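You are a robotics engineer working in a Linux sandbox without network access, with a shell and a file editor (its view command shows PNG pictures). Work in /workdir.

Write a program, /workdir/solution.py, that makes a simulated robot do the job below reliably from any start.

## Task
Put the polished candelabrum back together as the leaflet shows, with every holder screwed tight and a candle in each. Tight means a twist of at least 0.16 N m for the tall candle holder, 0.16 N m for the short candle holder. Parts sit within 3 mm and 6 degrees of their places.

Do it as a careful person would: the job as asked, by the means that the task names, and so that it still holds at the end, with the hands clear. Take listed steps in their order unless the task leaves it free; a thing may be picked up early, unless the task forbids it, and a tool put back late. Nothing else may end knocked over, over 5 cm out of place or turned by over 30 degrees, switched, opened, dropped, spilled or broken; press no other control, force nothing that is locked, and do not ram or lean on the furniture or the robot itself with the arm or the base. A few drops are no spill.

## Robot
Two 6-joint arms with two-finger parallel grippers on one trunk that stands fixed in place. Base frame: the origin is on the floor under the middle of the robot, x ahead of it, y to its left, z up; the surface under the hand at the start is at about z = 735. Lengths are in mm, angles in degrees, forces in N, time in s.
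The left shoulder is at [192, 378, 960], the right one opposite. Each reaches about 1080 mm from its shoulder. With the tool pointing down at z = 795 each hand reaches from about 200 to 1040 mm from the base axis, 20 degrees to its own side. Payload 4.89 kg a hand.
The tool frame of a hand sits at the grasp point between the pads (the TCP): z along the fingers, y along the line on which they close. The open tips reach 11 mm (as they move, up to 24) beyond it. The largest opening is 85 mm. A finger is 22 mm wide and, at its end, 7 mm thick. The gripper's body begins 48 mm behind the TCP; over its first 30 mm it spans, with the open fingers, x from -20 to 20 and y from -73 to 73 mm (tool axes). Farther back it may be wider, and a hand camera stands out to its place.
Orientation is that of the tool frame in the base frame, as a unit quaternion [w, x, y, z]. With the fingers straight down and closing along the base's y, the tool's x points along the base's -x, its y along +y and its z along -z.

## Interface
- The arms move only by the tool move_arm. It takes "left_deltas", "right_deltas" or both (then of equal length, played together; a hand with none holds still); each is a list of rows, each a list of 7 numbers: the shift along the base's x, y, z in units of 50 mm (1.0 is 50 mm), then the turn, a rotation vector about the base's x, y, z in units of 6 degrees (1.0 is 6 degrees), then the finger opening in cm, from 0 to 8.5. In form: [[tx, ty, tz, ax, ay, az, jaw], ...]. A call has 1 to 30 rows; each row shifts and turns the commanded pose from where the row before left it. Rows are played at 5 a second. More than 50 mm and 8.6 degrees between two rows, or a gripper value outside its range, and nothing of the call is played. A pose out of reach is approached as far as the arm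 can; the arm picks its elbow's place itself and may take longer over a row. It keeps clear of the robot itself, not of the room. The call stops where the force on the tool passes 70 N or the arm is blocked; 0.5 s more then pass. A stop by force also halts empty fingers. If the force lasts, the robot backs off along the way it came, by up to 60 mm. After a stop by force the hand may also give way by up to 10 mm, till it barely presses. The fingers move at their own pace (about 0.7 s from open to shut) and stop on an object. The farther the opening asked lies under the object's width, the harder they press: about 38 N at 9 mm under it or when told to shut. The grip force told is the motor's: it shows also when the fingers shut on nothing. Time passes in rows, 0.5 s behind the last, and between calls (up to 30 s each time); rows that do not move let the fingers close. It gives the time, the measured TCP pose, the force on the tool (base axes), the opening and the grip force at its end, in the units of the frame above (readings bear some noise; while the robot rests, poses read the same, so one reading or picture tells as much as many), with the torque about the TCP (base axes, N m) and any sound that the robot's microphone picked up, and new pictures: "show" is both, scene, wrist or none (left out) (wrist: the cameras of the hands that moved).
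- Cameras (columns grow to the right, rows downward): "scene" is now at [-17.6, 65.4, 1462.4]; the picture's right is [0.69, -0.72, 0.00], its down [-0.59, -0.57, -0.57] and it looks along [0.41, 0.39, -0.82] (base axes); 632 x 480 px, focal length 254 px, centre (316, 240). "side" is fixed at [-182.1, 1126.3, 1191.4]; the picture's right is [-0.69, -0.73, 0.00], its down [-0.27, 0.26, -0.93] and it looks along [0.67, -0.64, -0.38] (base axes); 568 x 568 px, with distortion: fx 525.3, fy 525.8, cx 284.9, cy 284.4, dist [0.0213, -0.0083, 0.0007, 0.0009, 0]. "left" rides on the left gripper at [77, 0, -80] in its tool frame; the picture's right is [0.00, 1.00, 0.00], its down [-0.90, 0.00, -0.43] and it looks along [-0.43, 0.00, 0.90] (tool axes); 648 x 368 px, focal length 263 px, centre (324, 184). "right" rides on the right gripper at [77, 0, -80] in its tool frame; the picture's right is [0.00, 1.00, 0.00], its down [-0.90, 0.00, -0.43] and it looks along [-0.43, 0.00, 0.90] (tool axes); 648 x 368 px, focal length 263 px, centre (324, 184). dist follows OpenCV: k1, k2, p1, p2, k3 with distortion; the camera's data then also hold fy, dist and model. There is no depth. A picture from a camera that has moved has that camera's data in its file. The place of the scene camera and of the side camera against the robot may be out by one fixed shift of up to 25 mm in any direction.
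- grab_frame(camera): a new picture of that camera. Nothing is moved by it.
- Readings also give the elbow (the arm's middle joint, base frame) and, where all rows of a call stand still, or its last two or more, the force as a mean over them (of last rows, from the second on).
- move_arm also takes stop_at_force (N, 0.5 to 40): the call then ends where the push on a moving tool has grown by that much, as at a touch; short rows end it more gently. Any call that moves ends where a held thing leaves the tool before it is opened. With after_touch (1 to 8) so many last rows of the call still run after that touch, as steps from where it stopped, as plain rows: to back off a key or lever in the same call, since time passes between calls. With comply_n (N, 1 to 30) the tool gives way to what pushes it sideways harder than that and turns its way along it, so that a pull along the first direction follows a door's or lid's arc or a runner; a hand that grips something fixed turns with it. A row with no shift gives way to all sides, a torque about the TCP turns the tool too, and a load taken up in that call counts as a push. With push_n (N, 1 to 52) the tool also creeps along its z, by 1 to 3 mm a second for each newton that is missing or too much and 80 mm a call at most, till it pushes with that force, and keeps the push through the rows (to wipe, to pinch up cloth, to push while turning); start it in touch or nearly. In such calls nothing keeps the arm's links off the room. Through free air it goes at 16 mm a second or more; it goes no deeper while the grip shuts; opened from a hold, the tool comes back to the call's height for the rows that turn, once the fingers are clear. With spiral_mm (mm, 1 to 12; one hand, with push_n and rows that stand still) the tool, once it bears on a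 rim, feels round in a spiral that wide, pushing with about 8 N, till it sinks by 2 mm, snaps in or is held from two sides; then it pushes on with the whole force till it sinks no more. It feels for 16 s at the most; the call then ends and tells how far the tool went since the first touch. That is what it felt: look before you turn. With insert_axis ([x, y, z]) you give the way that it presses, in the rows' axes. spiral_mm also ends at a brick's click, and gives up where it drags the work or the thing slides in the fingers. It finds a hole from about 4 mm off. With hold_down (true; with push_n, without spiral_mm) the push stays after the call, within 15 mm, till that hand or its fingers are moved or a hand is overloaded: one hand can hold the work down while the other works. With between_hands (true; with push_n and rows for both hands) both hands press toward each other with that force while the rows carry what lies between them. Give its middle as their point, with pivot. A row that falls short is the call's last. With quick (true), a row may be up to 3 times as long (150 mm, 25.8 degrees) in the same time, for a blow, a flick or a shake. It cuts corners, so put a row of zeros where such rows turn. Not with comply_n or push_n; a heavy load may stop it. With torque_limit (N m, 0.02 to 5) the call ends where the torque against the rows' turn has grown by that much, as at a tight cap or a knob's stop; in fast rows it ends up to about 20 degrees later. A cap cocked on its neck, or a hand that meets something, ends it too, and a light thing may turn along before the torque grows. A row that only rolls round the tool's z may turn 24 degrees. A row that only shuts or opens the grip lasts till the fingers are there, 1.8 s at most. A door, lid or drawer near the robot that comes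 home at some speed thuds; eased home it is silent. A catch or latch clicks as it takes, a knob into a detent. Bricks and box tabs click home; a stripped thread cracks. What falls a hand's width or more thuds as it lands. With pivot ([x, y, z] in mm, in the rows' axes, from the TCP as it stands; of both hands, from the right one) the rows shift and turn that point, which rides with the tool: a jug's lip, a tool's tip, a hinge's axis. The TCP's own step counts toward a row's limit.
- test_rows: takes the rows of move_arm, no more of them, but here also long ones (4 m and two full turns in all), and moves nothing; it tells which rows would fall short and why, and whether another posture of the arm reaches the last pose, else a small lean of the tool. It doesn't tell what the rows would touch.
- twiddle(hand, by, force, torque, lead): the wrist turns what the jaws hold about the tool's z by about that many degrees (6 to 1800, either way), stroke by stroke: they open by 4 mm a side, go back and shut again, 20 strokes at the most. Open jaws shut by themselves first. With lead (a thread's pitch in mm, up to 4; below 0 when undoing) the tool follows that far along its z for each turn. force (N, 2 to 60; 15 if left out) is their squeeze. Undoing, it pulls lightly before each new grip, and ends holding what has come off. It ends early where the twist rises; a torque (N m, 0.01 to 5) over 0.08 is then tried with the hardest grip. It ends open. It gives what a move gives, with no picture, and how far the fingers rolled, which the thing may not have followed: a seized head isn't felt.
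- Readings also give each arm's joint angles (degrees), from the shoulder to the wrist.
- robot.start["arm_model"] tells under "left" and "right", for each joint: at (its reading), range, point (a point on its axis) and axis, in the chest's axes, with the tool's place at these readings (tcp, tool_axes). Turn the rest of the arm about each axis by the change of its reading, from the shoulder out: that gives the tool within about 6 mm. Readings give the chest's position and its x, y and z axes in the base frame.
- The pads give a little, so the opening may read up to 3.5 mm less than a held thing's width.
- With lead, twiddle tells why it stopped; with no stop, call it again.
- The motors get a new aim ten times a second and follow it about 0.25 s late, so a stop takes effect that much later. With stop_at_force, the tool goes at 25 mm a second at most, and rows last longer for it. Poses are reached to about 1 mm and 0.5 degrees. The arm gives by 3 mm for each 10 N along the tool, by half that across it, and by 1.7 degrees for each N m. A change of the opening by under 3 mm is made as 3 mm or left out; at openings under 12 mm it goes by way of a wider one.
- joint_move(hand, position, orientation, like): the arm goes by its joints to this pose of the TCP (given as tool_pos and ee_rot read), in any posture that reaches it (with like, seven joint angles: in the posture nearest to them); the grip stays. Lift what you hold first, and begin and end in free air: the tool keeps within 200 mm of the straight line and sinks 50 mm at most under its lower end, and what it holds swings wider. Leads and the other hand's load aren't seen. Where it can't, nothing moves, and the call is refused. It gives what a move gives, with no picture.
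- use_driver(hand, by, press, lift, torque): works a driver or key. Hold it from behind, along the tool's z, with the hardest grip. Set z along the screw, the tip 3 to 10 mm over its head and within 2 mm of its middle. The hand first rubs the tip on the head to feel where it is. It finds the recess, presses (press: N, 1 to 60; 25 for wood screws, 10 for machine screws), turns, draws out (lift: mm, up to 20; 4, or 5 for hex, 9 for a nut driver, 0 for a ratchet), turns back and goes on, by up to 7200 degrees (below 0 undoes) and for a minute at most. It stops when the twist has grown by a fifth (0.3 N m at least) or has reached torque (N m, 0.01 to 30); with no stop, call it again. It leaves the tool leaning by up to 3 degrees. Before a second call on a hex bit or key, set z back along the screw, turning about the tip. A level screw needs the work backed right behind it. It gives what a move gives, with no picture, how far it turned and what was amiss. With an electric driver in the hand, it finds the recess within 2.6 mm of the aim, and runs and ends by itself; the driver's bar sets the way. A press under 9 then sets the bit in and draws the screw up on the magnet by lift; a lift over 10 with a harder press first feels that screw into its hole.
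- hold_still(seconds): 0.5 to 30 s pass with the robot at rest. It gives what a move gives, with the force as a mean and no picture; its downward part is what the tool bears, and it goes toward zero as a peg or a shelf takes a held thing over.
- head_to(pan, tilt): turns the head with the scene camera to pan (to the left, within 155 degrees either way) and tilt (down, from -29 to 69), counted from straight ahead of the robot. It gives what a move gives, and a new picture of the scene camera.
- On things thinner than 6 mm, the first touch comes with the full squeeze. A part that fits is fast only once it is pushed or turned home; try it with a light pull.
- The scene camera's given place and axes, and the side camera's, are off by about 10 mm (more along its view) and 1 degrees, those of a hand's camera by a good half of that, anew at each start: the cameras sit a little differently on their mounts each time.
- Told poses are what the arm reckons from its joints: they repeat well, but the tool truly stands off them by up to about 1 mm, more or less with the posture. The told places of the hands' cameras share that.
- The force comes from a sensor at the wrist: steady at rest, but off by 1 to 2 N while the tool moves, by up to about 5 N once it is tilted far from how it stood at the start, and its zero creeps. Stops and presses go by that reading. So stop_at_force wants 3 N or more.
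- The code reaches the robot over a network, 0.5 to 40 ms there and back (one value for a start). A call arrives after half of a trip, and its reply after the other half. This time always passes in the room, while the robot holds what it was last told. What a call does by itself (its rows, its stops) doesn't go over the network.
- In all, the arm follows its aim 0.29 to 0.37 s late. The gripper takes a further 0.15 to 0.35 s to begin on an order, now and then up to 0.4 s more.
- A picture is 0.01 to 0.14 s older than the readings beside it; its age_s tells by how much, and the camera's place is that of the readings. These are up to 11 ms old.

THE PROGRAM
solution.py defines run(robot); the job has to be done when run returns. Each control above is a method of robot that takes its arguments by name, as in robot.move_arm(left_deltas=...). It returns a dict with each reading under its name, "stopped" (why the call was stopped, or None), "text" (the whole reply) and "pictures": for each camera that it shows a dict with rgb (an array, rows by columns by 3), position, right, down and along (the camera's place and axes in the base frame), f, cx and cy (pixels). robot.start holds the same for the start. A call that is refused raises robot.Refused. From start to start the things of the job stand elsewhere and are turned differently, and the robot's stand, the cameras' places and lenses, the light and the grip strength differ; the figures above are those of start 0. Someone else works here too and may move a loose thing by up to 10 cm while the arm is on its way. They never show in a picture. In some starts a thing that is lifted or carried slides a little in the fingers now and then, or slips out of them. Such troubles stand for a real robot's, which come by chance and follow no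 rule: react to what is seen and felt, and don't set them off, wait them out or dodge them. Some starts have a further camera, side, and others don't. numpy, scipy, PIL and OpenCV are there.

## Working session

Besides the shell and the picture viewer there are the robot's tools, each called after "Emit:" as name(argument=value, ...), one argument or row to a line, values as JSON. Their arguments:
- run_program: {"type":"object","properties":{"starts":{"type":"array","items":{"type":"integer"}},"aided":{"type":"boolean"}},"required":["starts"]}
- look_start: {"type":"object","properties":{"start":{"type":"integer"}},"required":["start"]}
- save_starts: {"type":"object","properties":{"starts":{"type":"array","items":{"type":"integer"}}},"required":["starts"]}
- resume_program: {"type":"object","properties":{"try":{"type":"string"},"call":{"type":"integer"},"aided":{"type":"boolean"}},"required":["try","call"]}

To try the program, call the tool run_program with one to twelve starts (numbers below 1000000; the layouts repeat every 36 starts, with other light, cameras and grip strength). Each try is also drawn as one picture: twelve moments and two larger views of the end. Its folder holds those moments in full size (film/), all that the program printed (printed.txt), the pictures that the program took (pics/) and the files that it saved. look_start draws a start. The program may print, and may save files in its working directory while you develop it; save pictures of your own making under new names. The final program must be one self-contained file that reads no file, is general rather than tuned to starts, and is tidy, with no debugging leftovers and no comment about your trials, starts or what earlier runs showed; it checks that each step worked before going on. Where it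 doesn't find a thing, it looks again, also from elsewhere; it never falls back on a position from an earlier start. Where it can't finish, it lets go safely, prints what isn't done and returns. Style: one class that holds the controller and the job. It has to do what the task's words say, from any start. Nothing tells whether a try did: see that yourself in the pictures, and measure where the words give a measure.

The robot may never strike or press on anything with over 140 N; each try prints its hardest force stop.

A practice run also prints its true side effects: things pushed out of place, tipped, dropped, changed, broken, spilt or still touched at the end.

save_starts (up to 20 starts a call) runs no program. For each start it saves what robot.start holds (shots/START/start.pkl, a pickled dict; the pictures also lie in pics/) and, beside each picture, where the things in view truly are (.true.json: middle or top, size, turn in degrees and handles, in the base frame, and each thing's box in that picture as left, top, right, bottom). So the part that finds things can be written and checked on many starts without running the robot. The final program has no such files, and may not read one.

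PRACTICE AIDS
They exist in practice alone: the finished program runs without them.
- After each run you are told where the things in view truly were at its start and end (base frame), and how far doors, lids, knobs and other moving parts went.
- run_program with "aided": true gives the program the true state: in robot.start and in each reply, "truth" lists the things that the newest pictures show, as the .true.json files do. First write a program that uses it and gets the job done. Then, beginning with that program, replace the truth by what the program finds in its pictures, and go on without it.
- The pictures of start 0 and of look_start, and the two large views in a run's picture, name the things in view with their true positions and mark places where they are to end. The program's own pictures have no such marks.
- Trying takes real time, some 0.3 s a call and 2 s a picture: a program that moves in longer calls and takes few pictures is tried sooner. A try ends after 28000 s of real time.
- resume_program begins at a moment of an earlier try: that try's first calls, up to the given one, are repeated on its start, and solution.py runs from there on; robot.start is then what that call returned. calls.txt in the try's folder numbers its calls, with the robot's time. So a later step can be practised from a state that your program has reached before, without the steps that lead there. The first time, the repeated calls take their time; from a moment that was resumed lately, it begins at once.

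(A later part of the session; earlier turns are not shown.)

```bash
cd /workdir; ls; ls src dev runs; cat src/00_head.py src/10_motion.py
```

```text
cal1.py
cal2.py
dev
dv.py
m2.py
m3.py
m4.py
m5.py
meas.py
mont.py
pics
rr.py
runs
shots
solution.py
src
start0
t1.py
tab.py
tab.txt
tab2.py
v
dev:
collect.py
e1.py
e2.py
e3.py
e4.py
e5.py
e6.py
lib0.py

runs:
002_start1
004_start5
006_start5
007_start5
008_start5
009_start5
010_start5
011_start5

src:
00_head.py
10_motion.py
20_see.py
"""Reassembles the candelabrum: column, collar, branch, tall holder, pans, short holders, candles.

Units are mm, degrees and N, in the robot's base frame. A hand pose is (x, y, z, yaw, tilt):
the jaws always close along a level line, and a positive tilt lowers the camera's side.
"""
import itertools
from types import SimpleNamespace

import cv2
import numpy as np
from scipy.optimize import least_squares
from scipy.spatial.transform import Rotation

HANDS = ("left", "right")
UP = np.array([0.0, 0.0, 1.0])

# The hand camera in the tool frame: its place, and its right, down and along as columns.
CAMERA_AT = np.array([77.0, 0.0, -80.0])
CAMERA_AXES = np.array([[0.0, -0.9026, -0.4305], [1.0, 0.0, 0.0], [0.0, -0.4305, 0.9026]])

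# The table and the felt mat on it. Mat axes: x away from the robot, y to the left.
TABLE_Z = 735.0
MAT_Z = 743.0
MAT_HALF = np.array([160.0, 400.0])


class CandelabrumJob:
    def __init__(self, robot):
        self.robot = robot
        self.reading = dict(robot.start)
        self.jaw = {hand: min(85.0, self.reading[f"{hand}_grip_width"]) for hand in HANDS}
        self.arms = {hand: self.measure_arm(hand) for hand in HANDS}
        self.mount = {hand: np.zeros(6) for hand in HANDS}
        self.held = dict.fromkeys(HANDS)
        self.mat = None
        self.leaflet = None
        self.parts = []

    # ------------------------------------------------------------------ geometry

    @staticmethod
    def wrap(angle):
        return (angle + 180.0) % 360.0 - 180.0

    @staticmethod
    def heading(angle):
        return np.array([np.cos(np.radians(angle)), np.sin(np.radians(angle)), 0.0])

    @staticmethod
    def bearing(vector):
        return float(np.degrees(np.arctan2(vector[1], vector[0])))

    @staticmethod
    def spin(angle):
        return Rotation.from_euler("z", angle, degrees=True).as_matrix()

    @staticmethod
    def tool_axes(pose):
        """The tool's x, y and z as columns, for one pose or an array of them."""
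        yaw, tilt = np.radians(pose[..., 3]), np.radians(pose[..., 4])
        c, s, ct, st = np.cos(yaw), np.sin(yaw), np.cos(tilt), np.sin(tilt)
        columns = [(-c * ct, -s * ct, -st), (-s, c, 0 * c), (c * st, s * st, -ct)]
        return np.stack([np.stack(column, -1) for column in columns], -1)

    @staticmethod
    def axes_along(axis):
        """Some right-handed axes whose third is the given one."""
        side = np.cross(axis, UP if abs(axis[2]) < 0.9 else [0.0, -1.0, 0.0])
        side /= np.linalg.norm(side)
        return np.stack([side, np.cross(axis, side), axis], 1)

    def on_mat(self, x, y, z=MAT_Z):
        return self.mat.centre + self.spin(self.mat.yaw) @ [x, y, z]

    def in_mat_axes(self, points):
        return (points - self.mat.centre) @ self.spin(self.mat.yaw)

    # ------------------------------------------------------------------ kinematics

    def measure_arm(self, hand):
        """Link lengths, bending senses and joint zeros, taken from the robot's arm model."""
        model = self.reading["arm_model"][hand]
        chest = np.array(self.reading["chest position"])
        point, axis = np.array(model["point"]) + chest, np.array(model["axis"])
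        tcp, axes = np.array(model["tcp"]) + chest, np.array(model["tool_axes"]).T
        across = axis[1]
        wrist = point[5] + axis[5] * ((point[6] - point[5]) @ axis[5])
        upper, fore = np.cross(across, point[3] - point[1]), np.cross(across, point[4] - point[3])
        used = [0, 1, 3, 4, 5, 6]
        arm = SimpleNamespace(
            root=point[0], tool=np.linalg.norm(tcp - wrist), knuckle=(wrist - point[5]) @ axis[5],
            upper=np.linalg.norm(upper), fore=np.linalg.norm(fore),
            offsets=(np.array([point[1], point[4], wrist]) - point[0]) @ across,
            side=np.sign(np.cross(wrist - point[0], across)[2]),
            bend=np.sign(np.cross(upper, fore) @ across),
            flip=np.sign(np.cross(across, axes[:, 2]) @ axis[5]),
            senses=np.sign([axis[0][2], 1, axis[3] @ across, axis[4] @ across, 1, axis[6] @ axes[:, 2]]),
            limits=np.array(model["range"])[used], zeros=np.zeros(6))
        arm.zeros = np.array(model["at"])[used] - self.posture(arm, tcp[None], axes[None]).joints[0]
        return arm

    def posture(self, arm, tcp, axes):
        """Joint angles and joint places that bring the tool to the given places and axes."""
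        def angle(a, b, about):
            return np.degrees(np.arctan2((np.cross(a, b) * about).sum(-1), (a * b).sum(-1)))

        along = axes[:, :, 2]
        wrist = tcp - arm.tool * along
        out = wrist - arm.root
        lateral = arm.offsets[2] / np.maximum(np.hypot(out[:, 0], out[:, 1]), 1.0)
        swing = np.arctan2(out[:, 1], out[:, 0]) + arm.side * np.arccos(np.clip(lateral, -1, 1))
        across = np.stack([np.cos(swing), np.sin(swing), 0 * swing], 1)
        pitch = arm.flip * np.cross(across, along)
        pitch /= np.maximum(np.linalg.norm(pitch, axis=1, keepdims=True), 1e-9)
        span = out - arm.knuckle * pitch - arm.offsets[2] * across
        length = np.linalg.norm(span, axis=1, keepdims=True)
        share = (arm.upper ** 2 - arm.fore ** 2 + length ** 2) / (2 * length)
        rise = np.sqrt(np.maximum(arm.upper ** 2 - share ** 2, 0.0))
        upper = (share * span - arm.bend * rise * np.cross(across, span)) / length
        fore = span - upper
        joints = arm.zeros + arm.senses * np.stack([
            np.degrees(swing), angle(UP, upper, across), angle(upper, fore, across),
            angle(fore, pitch, across), angle(across, along, pitch), angle(pitch, axes[:, :, 0], along)], 1)
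        middle = arm.limits.mean(1)
        joints = middle + self.wrap(joints - middle)
        slack = np.minimum(joints - arm.limits[:, 0], arm.limits[:, 1] - joints)
        slack[:, 2] = np.minimum(slack[:, 2], joints[:, 2] - 12.0)
        slack[:, 4] = np.minimum(joints[:, 4], 180.0 - joints[:, 4]) - 20.0
        slack[np.abs(lateral) > 0.8] = -1.0
        outer, inner = arm.offsets[0] * across, arm.offsets[1] * across
        chain = [arm.root + outer, arm.root + upper + outer, arm.root + upper + inner,
                 arm.root + span + inner, wrist - arm.knuckle * pitch, wrist]
        return SimpleNamespace(joints=joints, slack=slack, chain=np.stack(chain, 1))

    def posture_at(self, hand, poses):
        return self.posture(self.arms[hand], poses[:, :3], self.tool_axes(poses))

    # ------------------------------------------------------------------ clearance

    @staticmethod
    def tip_reach(opening):
        """How far the finger tips stand beyond the TCP at this opening."""
        return np.sqrt(57.0 ** 2 - (opening / 2 - 5.5) ** 2) - 32.5

    def hand_balls(self, opening):
        """The hand as balls (x, y, z, radius) in the tool frame."""
        tip, half = self.tip_reach(opening), opening / 2
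        balls = [(x, side * (half + y), tip - back, radius) for side in (-1, 1)
                 for xs, y, back, radius in (((-9, 0, 9), 2, 2, 2), ((-9, 0, 9), 5.5, 2, 2),
                                             ((-7, 7), 7, 11, 6.5), ((-7, 7), 7, 21, 6.5),
                                             ((-7, 7), 7, 31, 6.5), ((-8, 8), 10, 44, 10),
                                             ((-8, 8), 25, 48, 11)) for x in xs]
        balls += [(0, side * y, z, radius) for side in (-1, 1) for y, z, radius in (
            (min(half + 22, 60), -50, 21), (57, -78, 22), (18, -70, 24), (25, -95, 28))]
        balls += [(81, -10, -100, 21), (81, 10, -100, 21), (55, 0, -118, 14),
                  (-43, -18, -100, 22), (-43, 18, -100, 22)]
        balls += [(0, 0, z, 46) for z in (-125, -160, -200)]
        return np.array(balls, float)

    @staticmethod
    def link_balls(chain):
        """The arm's links as balls along the chain of its joints."""
        balls = []
        for link, (count, radius) in enumerate(((6, 66), (2, 66), (7, 50), (3, 56), (3, 54))):
            share = np.linspace(0, 1, count)[None, :, None]
            centres = chain[:, link, None] * (1 - share) + chain[:, link + 1, None] * share
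            balls.append(np.concatenate([centres, np.full(centres.shape[:2] + (1,), radius)], 2))
        return np.concatenate(balls, 1)

    def box(self, centre, yaw, half, lean=0.0):
        axes = self.spin(yaw) @ Rotation.from_euler("y", lean, degrees=True).as_matrix()
        return SimpleNamespace(centre=np.array(centre, float), axes=axes, half=np.array(half, float), round=False)

    def rod(self, start, end, radius):
        length = np.linalg.norm(end - start)
        return SimpleNamespace(centre=(start + end) / 2, axes=self.axes_along((end - start) / length),
                               half=np.array([radius, radius, length / 2]), round=True)

    @staticmethod
    def distance(solids, balls):
        """The gap between each ball and the solid nearest to it."""
        flat = balls.reshape(-1, 4)
        gap = np.full(len(flat), 60.0)
        for solid in solids:
            reach = np.abs(solid.axes) @ solid.half + 60.0
            near = np.flatnonzero((np.abs(flat[:, :3] - solid.centre) < reach + flat[:, 3:]).all(1))
            local = np.abs((flat[near, :3] - solid.centre) @ solid.axes)
            if solid.round:
                local[:, 0], local[:, 1] = np.hypot(local[:, 0], local[:, 1]), -1e3
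            local -= solid.half
            signed = np.linalg.norm(np.maximum(local, 0), axis=1) + np.minimum(local.max(1), 0)
            gap[near] = np.minimum(gap[near], signed - flat[near, 3])
        return gap.reshape(balls.shape[:-1])

    def robot_solids(self, hand):
        """The robot's own stand and head post, this arm's shoulder and the whole other arm."""
        other = self.other(hand)
        pose = self.pose(other)
        chain = self.posture_at(other, pose[None]).chain[0]
        stand = [self.box((0, 0, 740), 0, (140, 570, 62)), self.box((-60, 0, 1170), 0, (90, 70, 370))]
        stand += [self.rod(arm.root - 160 * UP, arm.root + 70 * UP, 72) for arm in self.arms.values()]
        arm = [self.rod(a, b, 85) for a, b in zip(chain, chain[1:])] + [self.rod(chain[-1], pose[:3], 120)]
        return stand, arm

    def clearance(self, hand, poses, opening, solids, load=None):
        """For each pose, the least gap between arm, hand or load and anything else; -99 out of reach."""
        posture = self.posture_at(hand, poses)
        reachable = posture.slack.min(1) > 4.0
        gaps = np.full(len(poses), -99.0)
        if not reachable.any():
            return gaps
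        local = self.hand_balls(opening)
        local[:, 3] += np.where(local[:, 3] > 12, 4.0, 0.0)
        if load is not None:
            local = np.vstack([local, load])
        poses = poses[reachable]
        balls = np.repeat(local[None], len(poses), 0)
        balls[..., :3] = poses[:, None, :3] + local[:, :3] @ self.tool_axes(poses).transpose(0, 2, 1)
        links = self.link_balls(posture.chain[reachable])
        stand, other_arm = self.robot_solids(hand)
        gaps[reachable] = np.min([
            self.distance(solids + stand + other_arm, balls).min(1),
            self.distance(solids + other_arm, links).min(1),
            self.distance(stand, links[:, -6:]).min(1),
            self.gap_to_upper_arm(posture.chain[reachable], balls)], 0)
        return gaps

    @staticmethod
    def gap_to_upper_arm(chain, balls):
        start, step = chain[:, None, 0], (chain[:, 1] - chain[:, 0])[:, None]
        share = np.clip(((balls[..., :3] - start) * step).sum(-1) / (step * step).sum(-1), 0, 1)
        apart = np.linalg.norm(balls[..., :3] - start - share[..., None] * step, axis=-1)
        return (apart - balls[..., 3]).min(1) - 66.0

    # ------------------------------------------------------------------ moving

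    @staticmethod
    def other(hand):
        return HANDS[1 - HANDS.index(hand)]

    def command(self, control, **arguments):
        reply = getattr(self.robot, control)(**arguments)
        self.reading.update(reply)
        return reply

    def measured_axes(self, hand):
        w, x, y, z = self.reading[f"{hand}_ee_rot"]
        return Rotation.from_quat([x, y, z, w]).as_matrix()

    def pose(self, hand):
        axes = self.measured_axes(hand)
        yaw = self.bearing(axes[:, 1]) - 90.0
        tilt = np.degrees(np.arctan2(axes[:, 2] @ self.heading(yaw), -axes[2, 2]))
        return np.array([*self.reading[f"{hand}_tool_pos"], self.wrap(yaw), tilt])

    @staticmethod
    def raised(pose, by):
        return pose + [0, 0, by, 0, 0]

    @staticmethod
    def subdivide(way, step, eased=False):
        """Poses along a polyline of poses, at most step mm and 8 degrees apart."""
        poses = [way[0]]
        for a, b in zip(way, way[1:]):
            need = max(np.linalg.norm((b - a)[:3]) / step, np.linalg.norm((b - a)[3:]) / 8.0)
            count = max(1, int(np.ceil(need)))
            weights = np.array([0.4, 0.8] + [1.0] * (count - 2) + [0.8, 0.4] if eased and count > 1 else [1.0] * count)
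            poses += list(a + np.cumsum(weights)[:, None] / weights.sum() * (b - a))
            if eased and b is not way[-1]:
                poses.append(b)
        return np.array(poses)

    def follow(self, hand, way, step=40.0, **options):
        """Plays straight legs from where the hand is through the given poses. True unless stopped."""
        poses = self.subdivide([self.pose(hand)] + list(way), step, eased=True)
        axes = self.tool_axes(poses)
        axes[0] = self.measured_axes(hand)
        turns = Rotation.from_matrix(axes[1:] @ axes[:-1].transpose(0, 2, 1)).as_rotvec(degrees=True)
        rows = np.column_stack([np.diff(poses[:, :3], axis=0) / 50.0, turns / 6.0,
                                np.full(len(turns), self.jaw[hand] / 10.0)])
        for first in range(0, len(rows), 30):
            reply = self.command("move_arm", **{f"{hand}_deltas": rows[first:first + 30].tolist()}, **options)
            if reply["stopped"]:
                return False
        return True

    def near_yaw(self, hand, pose):
        """The same pose, with its yaw counted from the hand's present one."""
        yaw = self.pose(hand)[3]
        return np.array([*pose[:3], yaw + self.wrap(pose[3] - yaw), pose[4]])

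    def slide(self, hand, pose, step=20.0, **options):
        return self.follow(hand, [self.near_yaw(hand, pose)], step, **options)

    def set_jaw(self, hand, opening):
        self.jaw[hand] = float(np.clip(opening, 0.0, 85.0))
        self.command("move_arm", **{f"{hand}_deltas": [[0.0] * 6 + [self.jaw[hand] / 10.0]]})
        return self.reading[f"{hand}_grip_width"]

    def ways(self, hand, start, goal):
        """Possible routes between two poses, the simplest first."""
        root = self.arms[hand].root
        out = (start[:3] + goal[:3]) / 2 - root
        for height in (None, 900.0, 960.0, 1020.0, 1080.0, 1140.0):
            if height is None:
                yield [goal]
                height = max(start[2], goal[2])
            elif height < max(start[2], goal[2]):
                continue
            first, last = self.raised(start, height - start[2]), self.raised(goal, height - goal[2])
            yield [first, last, goal]
            for radius, swing in itertools.product((560.0, 400.0, 700.0), (0.0, 25.0, -25.0)):
                place = root + radius * self.heading(self.bearing(out) + swing)
                via = np.array([place[0], place[1], height, (start[3] + goal[3]) / 2, 0.0])
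                yield [first, via, last, goal]
                yield [self.raised(start, 30.0), via, self.raised(goal, 30.0), goal]

    def route(self, hand, goal):
        """A route to the goal that keeps the joints in range and clear of everything, or None."""
        start, goal = self.pose(hand), self.near_yaw(hand, goal)
        solids, load = self.solids(), self.load_balls(hand)
        opening = self.reading[f"{hand}_grip_width"]
        ends = self.clearance(hand, np.array([start, goal]), opening, solids, load)
        if ends[1] < 0:
            return None
        roll = np.diff(self.posture_at(hand, np.array([start, goal])).joints[:, 5])[0]
        direct = self.posture_at(hand, self.subdivide([start, goal], 25.0)).joints[:, 5]
        goal[3] += 360.0 * np.round((roll - self.wrap(np.diff(direct)).sum()) / 360.0) * -self.arms[hand].senses[5]
        for way in self.ways(hand, start, goal):
            poses = self.subdivide([start] + way, 15.0)
            posture = self.posture_at(hand, poses)
            if np.abs(np.diff(posture.joints, axis=0)).max() > 25.0 or posture.slack[2:].min(initial=9.0) <= 4.0:
                continue
            from_ends = [gap - 2.0 + 0.3 * np.linalg.norm(poses[:, :3] - end[:3], axis=1)
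                         for gap, end in zip(ends, (start, goal))]
            needed = np.minimum(np.minimum(*from_ends), 22.0)
            if (self.clearance(hand, poses, opening, solids, load) >= needed)[1:].all():
                return way
        return None

    def travel(self, hand, goal, way=None):
        """Brings the hand through free air to the goal."""
        way = way or self.route(hand, goal)
        if way is None:
            raise RuntimeError(f"no clear way for the {hand} hand")
        if not self.follow(hand, way, 30.0 if self.held[hand] else 45.0):
            raise RuntimeError(f"the {hand} hand was stopped on its way")
        if np.linalg.norm(self.pose(hand)[:3] - goal[:3]) > 6.0:
            raise RuntimeError(f"the {hand} hand fell short")

    def rest_pose(self, hand):
        """A pose high beside the robot, where this arm leaves the table to the other."""
        root, outward = self.arms[hand].root, 1.0 if hand == "left" else -1.0
        swing = outward * np.clip(outward * self.bearing(self.mat.centre - root) + 75.0, 20.0, 100.0)
        place = root + 400.0 * self.heading(swing)
        return np.array([place[0], place[1], 1130.0, swing, 0.0])

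    def rest(self, hand):
        goal = self.rest_pose(hand)
        if np.linalg.norm(self.pose(hand)[:3] - goal[:3]) > 20.0:
            self.travel(hand, goal)
```

```bash
cd /workdir; cat src/20_see.py dev/collect.py; cat mont.py dv.py rr.py
```

```text
    # ------------------------------------------------------------------ pictures

    def picture(self, camera):
        """A new picture, with the camera's place as told and the hand's pose beside it."""
        data = self.robot.grab_frame(camera=camera)["pictures"][camera]
        left, _, right = np.linalg.svd(np.stack([data["right"], data["down"], data["along"]], 1))
        view = SimpleNamespace(camera=camera, rgb=np.asarray(data["rgb"]), focal=float(data["f"]),
                               middle=np.array([data["cx"], data["cy"]]) - 0.5,
                               told_at=np.array(data["position"], float), told_axes=left @ right, opening=None)
        if camera in HANDS:
            view.opening = self.reading[f"{camera}_grip_width"]
            view.tcp, view.tool = self.pose(camera)[:3], self.measured_axes(camera)
        return self.aim(view, self.mount.get(camera, np.zeros(6)))

    @staticmethod
    def aim(view, mount):
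        """Corrects the camera's told place and axes for the way it sits on its mount."""
        view.at = view.told_at + view.told_axes @ mount[:3]
        view.axes = view.told_axes @ Rotation.from_rotvec(mount[3:6], degrees=True).as_matrix()
        return view

    @staticmethod
    def project(view, points):
        local = (points - view.at) @ view.axes
        return view.middle + view.focal * local[..., :2] / np.maximum(local[..., 2:], 1.0)

    @staticmethod
    def rays(view, pixels):
        flat = (pixels - view.middle) / view.focal
        rays = np.concatenate([flat, np.ones(flat.shape[:-1] + (1,))], -1) @ view.axes.T
        return rays / np.linalg.norm(rays, axis=-1, keepdims=True)

    def unproject(self, view, pixels, z):
        rays = self.rays(view, pixels)
        return view.at + rays * (z - view.at[2]) / np.minimum(rays[..., 2:], -1e-3)

    def sample(self, view, image, points, kind=cv2.INTER_LINEAR):
        """The image's values where the points (rows by columns by 3) appear; zero outside it."""
        pixels = np.clip(self.project(view, points), -9.0, 9999.0).astype(np.float32)
        return cv2.remap(image, pixels[..., 0], pixels[..., 1], kind)

    def grid(self, centre, yaw, half, pitch):
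        """A level grid of points: rows run along the heading, columns to its left."""
        x, y = (np.arange(-h, h + pitch / 2, pitch) for h in half)
        return centre + x[:, None, None] * self.heading(yaw) + y[None, :, None] * self.heading(yaw + 90.0)

    def unhidden(self, view):
        """1 where the picture shows something other than its own hand's fingers."""
        mask = np.ones(view.rgb.shape[:2], np.uint8)
        if view.opening is not None:
            tip, half = self.tip_reach(view.opening), view.opening / 2
            blocks = (((12, -1, 14, tip + 1), (12, -1, 14, tip - 38)),
                      ((15, -2, 22, tip - 35), (18, -2, 36, tip - 46)),
                      ((18, -2, 36, tip - 44), (21, -half, 75 - half, -50)),
                      ((21, -half, 75 - half, -47), (21, -half, 75 - half, -80)))
            for side, block in itertools.product((-1, 1), blocks):
                corners = np.array([(x, side * (half + y), z) for wide, inner, outer, z in block
                                    for x in (-wide, wide) for y in (inner, outer)])
                pixels = self.project(view, view.tcp + corners @ view.tool.T)
                cv2.fillConvexPoly(mask, cv2.convexHull(np.round(pixels).astype(np.int32)), 0)
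        return cv2.erode(mask, np.ones((5, 5), np.uint8), borderValue=0)

    @staticmethod
    def feltness(rgb, blur):
        """Above about 0.25 on the wine-red felt, near zero or below on wood, metal and paper."""
        logs = np.log(cv2.GaussianBlur(rgb.astype(np.float32), (0, 0), blur) + 6.0)
        red, blue = logs[..., 0] - logs[..., 1], logs[..., 2] - logs[..., 1]
        return np.minimum(red + blue, 0.3 + 5.0 * blue)

    # ------------------------------------------------------------------ the table

    def find_mat(self, views):
        """The felt rectangle's middle and heading, and how well it stands out, from any pictures."""
        pitch, middle = 6.0, np.array([600.0, 0.0, MAT_Z])
        points = self.grid(middle, 0.0, (1020.0, 1320.0), pitch)
        felt = np.max([self.sample(view, self.feltness(view.rgb, 1.5) * self.unhidden(view), points)
                       for view in views], 0)
        felt = np.clip((felt - 0.15) / 0.25, 0.0, 1.0).astype(np.float32)
        inner = (2 * MAT_HALF[::-1] / pitch).astype(int)
        outer = inner + 14
        rows, columns = felt.shape
        best = (-1.0, None, None)
        for yaw in np.arange(-90.0, 90.0, 1.5):
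            turn = cv2.getRotationMatrix2D(((columns - 1) / 2, (rows - 1) / 2), -yaw, 1.0)
            turned = cv2.warpAffine(felt, turn, (columns, rows))
            within, around = (cv2.boxFilter(turned, -1, tuple(size), normalize=False) for size in (inner, outer))
            score = (within - 1.5 * (around - within)) / inner.prod()
            _, peak, _, (column, row) = cv2.minMaxLoc(score)
            if peak > best[0]:
                offset = pitch * np.array([row - (rows - 1) / 2, column - (columns - 1) / 2, 0.0])
                best = (peak, middle + self.spin(yaw) @ offset, yaw)
        score, centre, yaw = best
        if centre @ self.heading(yaw) < 0:
            yaw = self.wrap(yaw + 180.0)
        return SimpleNamespace(centre=centre * [1, 1, 0], yaw=yaw, score=score)

    def felt_matches(self, views, centre, search):
        """Pairs of pixels that show the same bit of the felt's grain in two pictures."""
        points = self.grid(centre, 0.0, (190.0, 190.0), 1.0)
        grains, usable = [], []
        for view in views:
            grey = self.sample(view, view.rgb.astype(np.float32).mean(2), points, cv2.INTER_CUBIC)
            grains.append(cv2.GaussianBlur(grey, (0, 0), 0.7) - cv2.GaussianBlur(grey, (0, 0), 3.0))
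            felt = self.sample(view, self.feltness(view.rgb, 2.0) * self.unhidden(view), points) > 0.2
            usable.append(cv2.erode(felt.astype(np.uint8), np.ones((31, 31), np.uint8), borderValue=0))
        matches, wide = [], 14 + search
        for a, b in itertools.combinations(range(len(views)), 2):
            found = []
            for row, column in itertools.product(range(wide, len(points) - wide, 16), repeat=2):
                if not (usable[a][row, column] and usable[b][row, column]):
                    continue
                fit = cv2.matchTemplate(grains[b][row - wide:row + wide + 1, column - wide:column + wide + 1],
                                        grains[a][row - 14:row + 15, column - 14:column + 15], cv2.TM_CCOEFF_NORMED)
                _, peak, _, (u, v) = cv2.minMaxLoc(fit)
                if peak > 0.45 and 0 < min(u, v) and max(u, v) < 2 * search:
                    shift = [v + self.peak_offset(*fit[v - 1:v + 2, u]) - search,
                             u + self.peak_offset(*fit[v, u - 1:u + 2]) - search, 0.0]
                    found.append([points[row, column], points[row, column] + shift])
            if len(found) >= 6:
                found = np.array(found)
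                shifts = found[:, 1] - found[:, 0]
                agreed = np.linalg.norm(shifts - np.median(shifts, 0), axis=1) < 1.0 + search / 5
                if agreed.sum() >= max(6, len(found) / 2):
                    matches.append((views[a], self.project(views[a], found[agreed, 0]),
                                    views[b], self.project(views[b], found[agreed, 1])))
        return matches

    @staticmethod
    def peak_offset(before, peak, after):
        return 0.5 * (before - after) / np.minimum(before + after - 2 * peak, -1e-9)

    def fit_mount(self, views, centre):
        """How the camera sits on its hand, such that its pictures agree on the felt; None if unsure."""
        def misfit(mount):
            for view in views:
                self.aim(view, mount)
            apart = [(self.unproject(a, in_a, MAT_Z) - self.unproject(b, in_b, MAT_Z))[:, :2].ravel()
                     for a, in_a, b, in_b in matches]
            return np.concatenate(apart + [mount / [20, 20, 20, 1.5, 1.5, 1.5]])

        mount = self.mount[views[0].camera]
        for search in (24, 4):
            matches = self.felt_matches([self.aim(view, mount) for view in views], centre, search)
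            if len(matches) < 4:
                return None
            fit = least_squares(misfit, mount, loss="soft_l1", f_scale=0.3)
            mount = fit.x
        misfit(mount)
        self.note('mount', mount.round(2), 'pairs', len(matches), 'n', len(fit.fun) // 2, 'res', np.median(np.abs(fit.fun)).round(2))  #DEV
        return mount if np.median(np.abs(fit.fun)) < 0.5 else None

    def view_poses(self, target, distance, yaws, pitches):
        """Hand poses from which the camera looks at the target, by heading and pitch."""
        poses = np.array([[0.0, 0.0, 0.0, yaw, 64.5 - pitch] for yaw in yaws for pitch in pitches])
        poses[:, :3] = target - self.tool_axes(poses) @ (CAMERA_AT + distance * CAMERA_AXES[:, 2])
        return poses

    def look_from(self, hand, poses, costs):
        """Takes a picture from the cheapest of the poses that the hand can get to; None if there is none."""
        self.rest(self.other(hand))
        gaps = self.clearance(hand, poses, self.reading[f"{hand}_grip_width"], self.solids(), self.load_balls(hand))
        for index in [index for index in np.argsort(costs) if gaps[index] > 12.0][:6]:
            way = self.route(hand, poses[index])
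            if way:
                self.travel(hand, poses[index], way)
                return self.picture(hand)
        return None

    def calibrate(self, hand):
        """Looks at the felt from several sides to learn how this hand's camera sits."""
        root = self.arms[hand].root
        spots = [self.on_mat(x, y) for x in (-70.0, 0.0) for y in (-300.0, -200.0, 180.0, 260.0)]
        spots.sort(key=lambda spot: abs(np.linalg.norm((spot - root)[:2]) - 560.0))
        taken = []
        for spot in spots[:3]:
            ahead, views = self.bearing(spot - root), []
            for turn, pitch, distance in ((-80, 64, 300), (-20, 50, 290), (20, 88, 290), (80, 64, 270)):
                poses = self.view_poses(spot, distance, ahead + turn + np.arange(-30, 31, 10),
                                        pitch + np.arange(-18, 10, 9))
                views.append(self.look_from(hand, poses, np.hypot(poses[:, 3] - ahead - turn,
                                                                  3 * (64.5 - poses[:, 4] - pitch))))
            taken += [view for view in views if view]
            mount = self.fit_mount(taken, spot) if taken else None
            if mount is not None:
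                self.mount[hand] = mount
                return taken
        raise RuntimeError(f"the {hand} camera could not be calibrated on the felt")

    def note(self,*a): print(f"[{self.reading['time_s']:.0f}]",*a)
    def load_balls(self,hand): return None
    def solids(self):
        y=self.mat.yaw
        return [self.box(self.on_mat(100,0,700),y,(320,600,35)),self.box(self.on_mat(0,0,735),y,(160,400,8)),
          self.box(self.on_mat(100,-220,795),y,(25,145,55)),self.rod(self.on_mat(-25,0),self.on_mat(-25,0,890),20),
          self.box(self.on_mat(0,0,770),y,(260,450,33)),
          self.box(self.on_mat(235+75+20,50,735+130),y,(20,400,160),30)]
    def collect(self):
        import pickle
        self.mat=self.find_mat([self.picture('scene')]); self.note(self.mat)
        truth={(t['name'],tuple(t['centre'])):t for t in self.robot.start['truth']}
        for h in HANDS: self.rest(h)
        V={'scene':self.picture('scene')}
        self.mat=self.find_mat([V['scene']]); self.note(self.mat)
        V['survey']=[];V['close']=[]
        for h in HANDS[::-1]:
            try: V['cal'+h]=self.calibrate(h)
            except RuntimeError as e: self.note(e)
        for x,y in ((-90,-220),(170,-200),(170,40),(-90,40),(-90,300),(120,300)):
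            t=self.on_mat(x,y); 
            for h in sorted(HANDS,key=lambda h:abs(np.linalg.norm((t-self.arms[h].root)[:2])-500)):
                poses=self.view_poses(t,310,self.mat.yaw+np.arange(-90,91,15),(55,64,72,80))
                v=self.look_from(h,poses,np.hypot(poses[:,3]-self.mat.yaw,3*(64.5-poses[:,4]-72)))
                if v: V['survey'].append(v); break
            else: self.note('no survey view',x,y)
        L=[t for t in truth.values() if 'pan' not in t['name'] and 'ivory' not in t['name']]
        L+=[t for t in truth.values() if 'pan' in t['name']][:1]+[t for t in truth.values() if 'ivory' in t['name']][:1]
        L.sort(key=lambda t:-self.in_mat_axes(np.array(t['centre']))[1])
        for t in L:
            c=np.array(t['centre'],float)
            for k,(dy,pit) in enumerate(((-35,80),(35,64))):
              for h in sorted(HANDS,key=lambda h:abs(np.linalg.norm((c-self.arms[h].root)[:2])-500)):
                poses=np.vstack([self.view_poses(c,d,self.mat.yaw+np.arange(-120,121,15),(55,64,72,80,88)) for d in (185,230)])
                v=self.look_from(h,poses,np.hypot(poses[:,3]-self.mat.yaw-dy,3*(64.5-poses[:,4]-pit))+poses[:,2]*2)
                if v: V['close'].append((t,v)); break
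              else: self.note('no close view',t)
        V['mount']=self.mount;V['mat']=self.mat;V['truth']=list(truth.values())
        def pack(v):
            if isinstance(v,SimpleNamespace) and hasattr(v,'rgb'): v.rgb=cv2.imencode('.png',v.rgb)[1]
            elif isinstance(v,(list,tuple)): [pack(a) for a in v]
        pack(list(V.values()))
        pickle.dump(V,open('data.pkl','wb'))
def run(robot):
    CandelabrumJob(robot).collect()
import sys
from PIL import Image, ImageDraw
def mont(files,out,cols=2,scale=1.0,labels=None):
    ims=[Image.open(f).convert('RGB') if isinstance(f,str) else Image.fromarray(f) for f in files]
    ims=[i.resize((int(i.width*scale),int(i.height*scale)),Image.LANCZOS) for i in ims]
    w=max(i.width for i in ims);h=max(i.height for i in ims)
    rows=(len(ims)+cols-1)//cols
    M=Image.new('RGB',(w*cols,h*rows))
    d=ImageDraw.Draw(M)
    for k,i in enumerate(ims):
        M.paste(i,((k%cols)*w,(k//cols)*h))
        l=labels[k] if labels else (files[k][-40:] if isinstance(files[k],str) else str(k))
        d.text(((k%cols)*w+3,(k//cols)*h+3),l,fill=(255,255,0))
    M.save(out)
if __name__=='__main__':
    mont(sys.argv[4:],sys.argv[1],int(sys.argv[2]),float(sys.argv[3]))
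import json,glob,numpy as np,cv2
from PIL import Image
from scipy.spatial.transform import Rotation as Rot
from mont import mont
def load(f):
    j=json.load(open(f[:-4]+'.json')); j['rgb']=np.array(Image.open(f).convert('RGB'))
    for k in('position','right','down','along'): j[k]=np.array(j[k])
    j['name']=f.split('/')[-1][:-4]
    return j
def pics(run,pat='*'):
    return [load(f) for f in sorted(glob.glob(f'{run}/pics/{pat}.png'))]
def things(s):
    th={}
    for f in glob.glob(f'shots/{s}/pics/*.true.json'):
        for t in json.load(open(f))['things']:
            th[(t['name'],tuple(t['centre']))]=t
    return list(th.values())
def tframe(s):
    th=things(s%36)
    pans=np.array([t['centre'] for t in th if t['name']=='drip pan'])
    return pans.mean(0)[:2],[t['yaw'] for t in th if t['name']=='drip pan'][0]+90
import sys,glob
from dv import *
run=sorted(glob.glob('runs/*'))[-1] if sys.argv[1]=='-' else sys.argv[1]
P=[p for p in pics(run) if not p['name'].startswith('000')]
if len(sys.argv)>4: P=eval('P['+sys.argv[4]+']')
mont([p['rgb'][::-1,::-1] if p['name'][-4:] in('left','ight') else p['rgb'] for p in P],'v/a.png',int(sys.argv[2]),float(sys.argv[3]),[p['name'] for p in P])
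```

Emit:
run_program(
  starts=[100,102],
  aided=true,
)

```text
start 100: the program ran to its end; ended at 126 s after 72 calls; force stops 0; side effects: none; picture: runs/012_start100/film.png
truly, at the start (base frame, mm): fluted column middle [689.0, 172.0, 772.0], turned -158.0 degrees; round collar middle [588.0, 128.0, 748.0], turned -144.0 degrees; candelabrum branch middle [952.0, 132.0, 766.0], turned 77.0 degrees; drip pan middle [493.0, -52.0, 758.0], turned -135.0 degrees; drip pan middle [433.0, -112.0, 758.0], turned -135.0 degrees; drip pan middle [553.0, -112.0, 758.0], turned -135.0 degrees; drip pan middle [493.0, -172.0, 758.0], turned -135.0 degrees; ivory candle middle [705.0, -144.0, 793.0], turned -135.0 degrees; ivory candle middle [663.0, -186.0, 793.0], turned -135.0 degrees; ivory candle middle [620.0, -228.0, 793.0], turned -135.0 degrees; ivory candle middle [578.0, -271.0, 793.0], turned -135.0 degrees; ivory candle middle [535.0, -313.0, 793.0], turned -135.0 degrees; tall candle holder middle [644.0, -95.0, 757.0], turned -4.0 degrees; short candle holder middle [736.0, 246.0, 758.0], turned 63.0 degrees; short candle holder middle [792.0, 261.0, 758.0], turned 177.0 degrees; short candle holder middle [824.0, 310.0, 758.0], turned -130.0 degrees
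truly, at the end (base frame, mm): fluted column middle [689.0, 172.0, 772.0], turned -158.0 degrees; round collar middle [588.0, 128.0, 748.0], turned -144.0 degrees; candelabrum branch middle [952.0, 132.0, 766.0], turned 77.0 degrees; drip pan middle [493.0, -52.0, 758.0], turned -135.0 degrees; drip pan middle [433.0, -112.0, 758.0], turned -135.0 degrees; drip pan middle [553.0, -112.0, 758.0], turned -135.0 degrees; drip pan middle [493.0, -172.0, 758.0], turned -135.0 degrees; ivory candle middle [705.0, -144.0, 793.0], turned -135.0 degrees; ivory candle middle [663.0, -186.0, 793.0], turned -135.0 degrees; ivory candle middle [620.0, -228.0, 793.0], turned -135.0 degrees; ivory candle middle [578.0, -271.0, 793.0], turned -135.0 degrees; ivory candle middle [535.0, -313.0, 793.0], turned -135.0 degrees; tall candle holder middle [644.0, -95.0, 757.0], turned -4.0 degrees; short candle holder middle [736.0, 246.0, 758.0], turned 63.0 degrees; short candle holder middle [792.0, 261.0, 758.0], turned 177.0 degrees; short candle holder middle [824.0, 310.0, 758.0], turned -130.0 degrees
[0] namespace(centre=array([701.82337649,   8.48528137,   0.        ]), yaw=np.float64(-45.0), score=0.5268922855303058)
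[8] namespace(centre=array([701.82337649,   8.48528137,   0.        ]), yaw=np.float64(-45.0), score=0.5292564562016775)
[20] mount [-2.4   3.73 -4.29 -0.21  0.18  0.94] pairs 6 n 366 res 0.17
[39] mount [-0.39  4.6   4.94 -0.02 -0.46  0.04] pairs 6 n 336 res 0.12

start 102: the program ran to its end; ended at 137 s after 74 calls; force stops 0; side effects: none; picture: runs/012_start102/film.png
truly, at the start (base frame, mm): fluted column middle [614.0, 191.0, 772.0], turned -150.0 degrees; round collar middle [664.0, 279.0, 746.0], turned -1.0 degrees; candelabrum branch middle [912.0, 217.0, 766.0], turned -36.0 degrees; drip pan middle [493.0, 19.0, 758.0], turned -135.0 degrees; drip pan middle [433.0, -41.0, 758.0], turned -135.0 degrees; drip pan middle [553.0, -41.0, 758.0], turned -135.0 degrees; drip pan middle [493.0, -101.0, 758.0], turned -135.0 degrees; ivory candle middle [705.0, -73.0, 793.0], turned -135.0 degrees; ivory candle middle [663.0, -115.0, 793.0], turned -135.0 degrees; ivory candle middle [620.0, -157.0, 793.0], turned -135.0 degrees; ivory candle middle [578.0, -200.0, 793.0], turned -135.0 degrees; ivory candle middle [535.0, -242.0, 793.0], turned -135.0 degrees; tall candle holder middle [881.0, -105.0, 749.0], turned -46.0 degrees; short candle holder middle [746.0, 318.0, 758.0], turned 137.0 degrees; short candle holder middle [789.0, 356.0, 758.0], turned 48.0 degrees; short candle holder middle [864.0, 391.0, 762.0], turned -45.0 degrees
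truly, at the end (base frame, mm): fluted column middle [614.0, 191.0, 772.0], turned -150.0 degrees; round collar middle [664.0, 279.0, 746.0], turned -1.0 degrees; candelabrum branch middle [912.0, 217.0, 766.0], turned -36.0 degrees; drip pan middle [493.0, 19.0, 758.0], turned -135.0 degrees; drip pan middle [433.0, -41.0, 758.0], turned -135.0 degrees; drip pan middle [553.0, -41.0, 758.0], turned -135.0 degrees; drip pan middle [493.0, -101.0, 758.0], turned -135.0 degrees; ivory candle middle [705.0, -73.0, 793.0], turned -135.0 degrees; ivory candle middle [663.0, -115.0, 793.0], turned -135.0 degrees; ivory candle middle [620.0, -157.0, 793.0], turned -135.0 degrees; ivory candle middle [578.0, -200.0, 793.0], turned -135.0 degrees; ivory candle middle [535.0, -242.0, 793.0], turned -135.0 degrees; tall candle holder middle [881.0, -105.0, 749.0], turned -46.0 degrees; short candle holder middle [746.0, 318.0, 758.0], turned 137.0 degrees; short candle holder middle [789.0, 356.0, 758.0], turned 48.0 degrees; short candle holder middle [864.0, 391.0, 762.0], turned -45.0 degrees
[0] namespace(centre=array([687.62115163,  57.46767603,   0.        ]), yaw=np.float64(-43.5), score=0.6358510792754292)
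[7] namespace(centre=array([687.62115163,  57.46767603,   0.        ]), yaw=np.float64(-43.5), score=0.6372370249769471)
[20] mount [-1.21 -1.65 15.8  -0.61 -0.07 -0.23] pairs 6 n 410 res 0.22
[39] mount [ 1.96  5.73 11.37  0.29  0.28 -0.94] pairs 6 n 411 res 0.07
```

View /workdir/runs/012_start100/film.png

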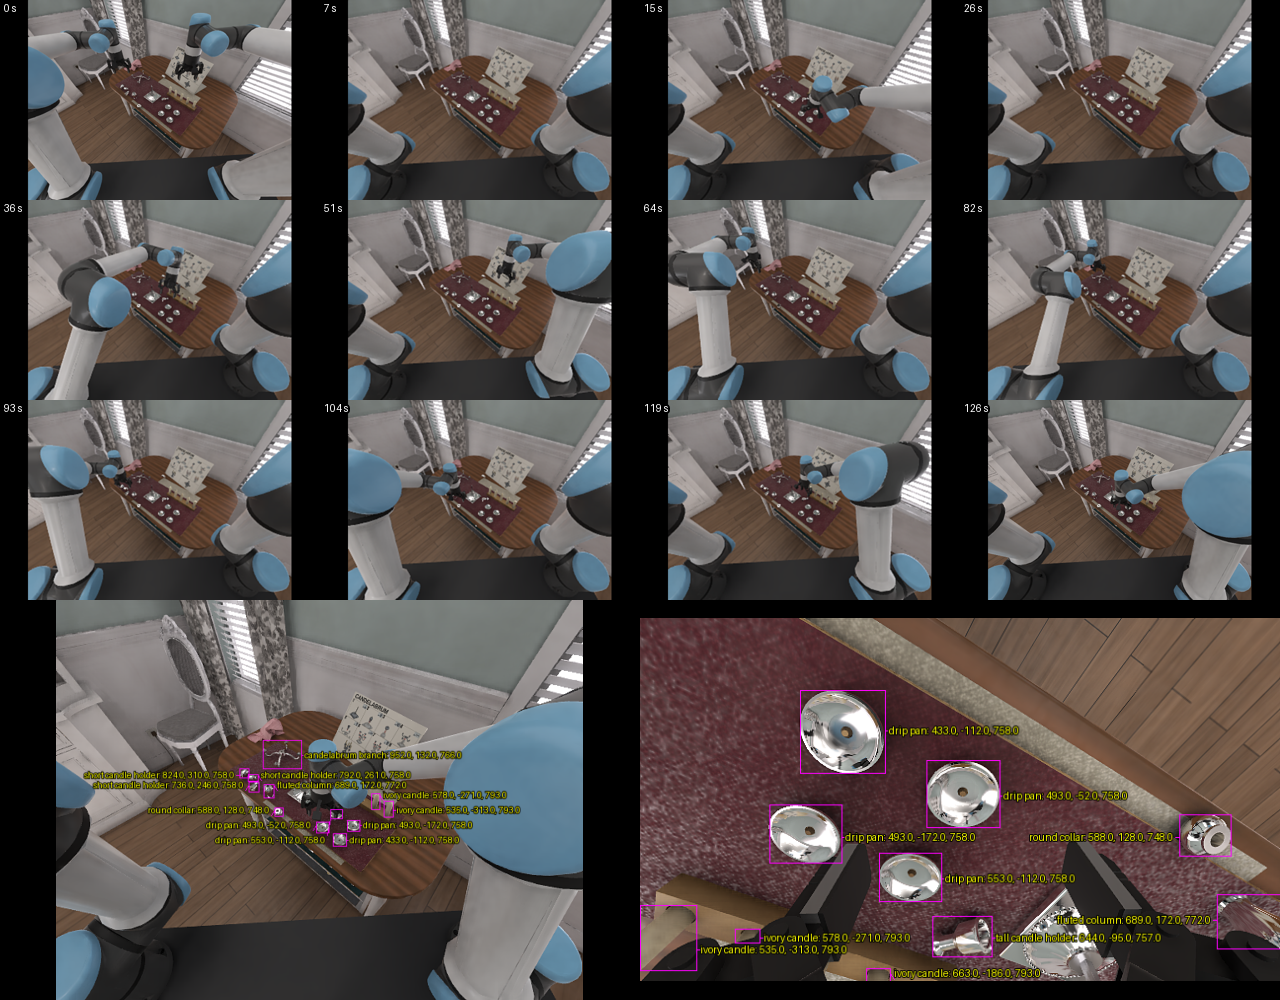

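```bash
cd /workdir; ls runs/012_start100 runs/012_start100/pics | head -70; python3 rr.py runs/012_start100 4 0.75
```

```text
runs/012_start100:
calls.txt
data.pkl
film
film.png
pics
printed.txt
solution.py

runs/012_start100/pics:
000_left.json
000_left.png
000_right.json
000_right.png
000_scene.json
000_scene.png
000_side.json
000_side.png
001_scene.json
001_scene.png
005_scene.json
005_scene.png
007_right.json
007_right.png
010_right.json
010_right.png
012_right.json
012_right.png
015_right.json
015_right.png
020_left.json
020_left.png
022_left.json
022_left.png
025_left.json
025_left.png
027_left.json
027_left.png
031_right.json
031_right.png
034_right.json
034_right.png
036_right.json
036_right.png
040_left.json
040_left.png
043_left.json
043_left.png
045_left.json
045_left.png
047_left.json
047_left.png
050_left.json
050_left.png
052_left.json
052_left.png
055_left.json
055_left.png
057_left.json
057_left.png
060_left.json
060_left.png
062_left.json
062_left.png
065_left.json
065_left.png
067_left.json
067_left.png
070_left.json
070_left.png
```

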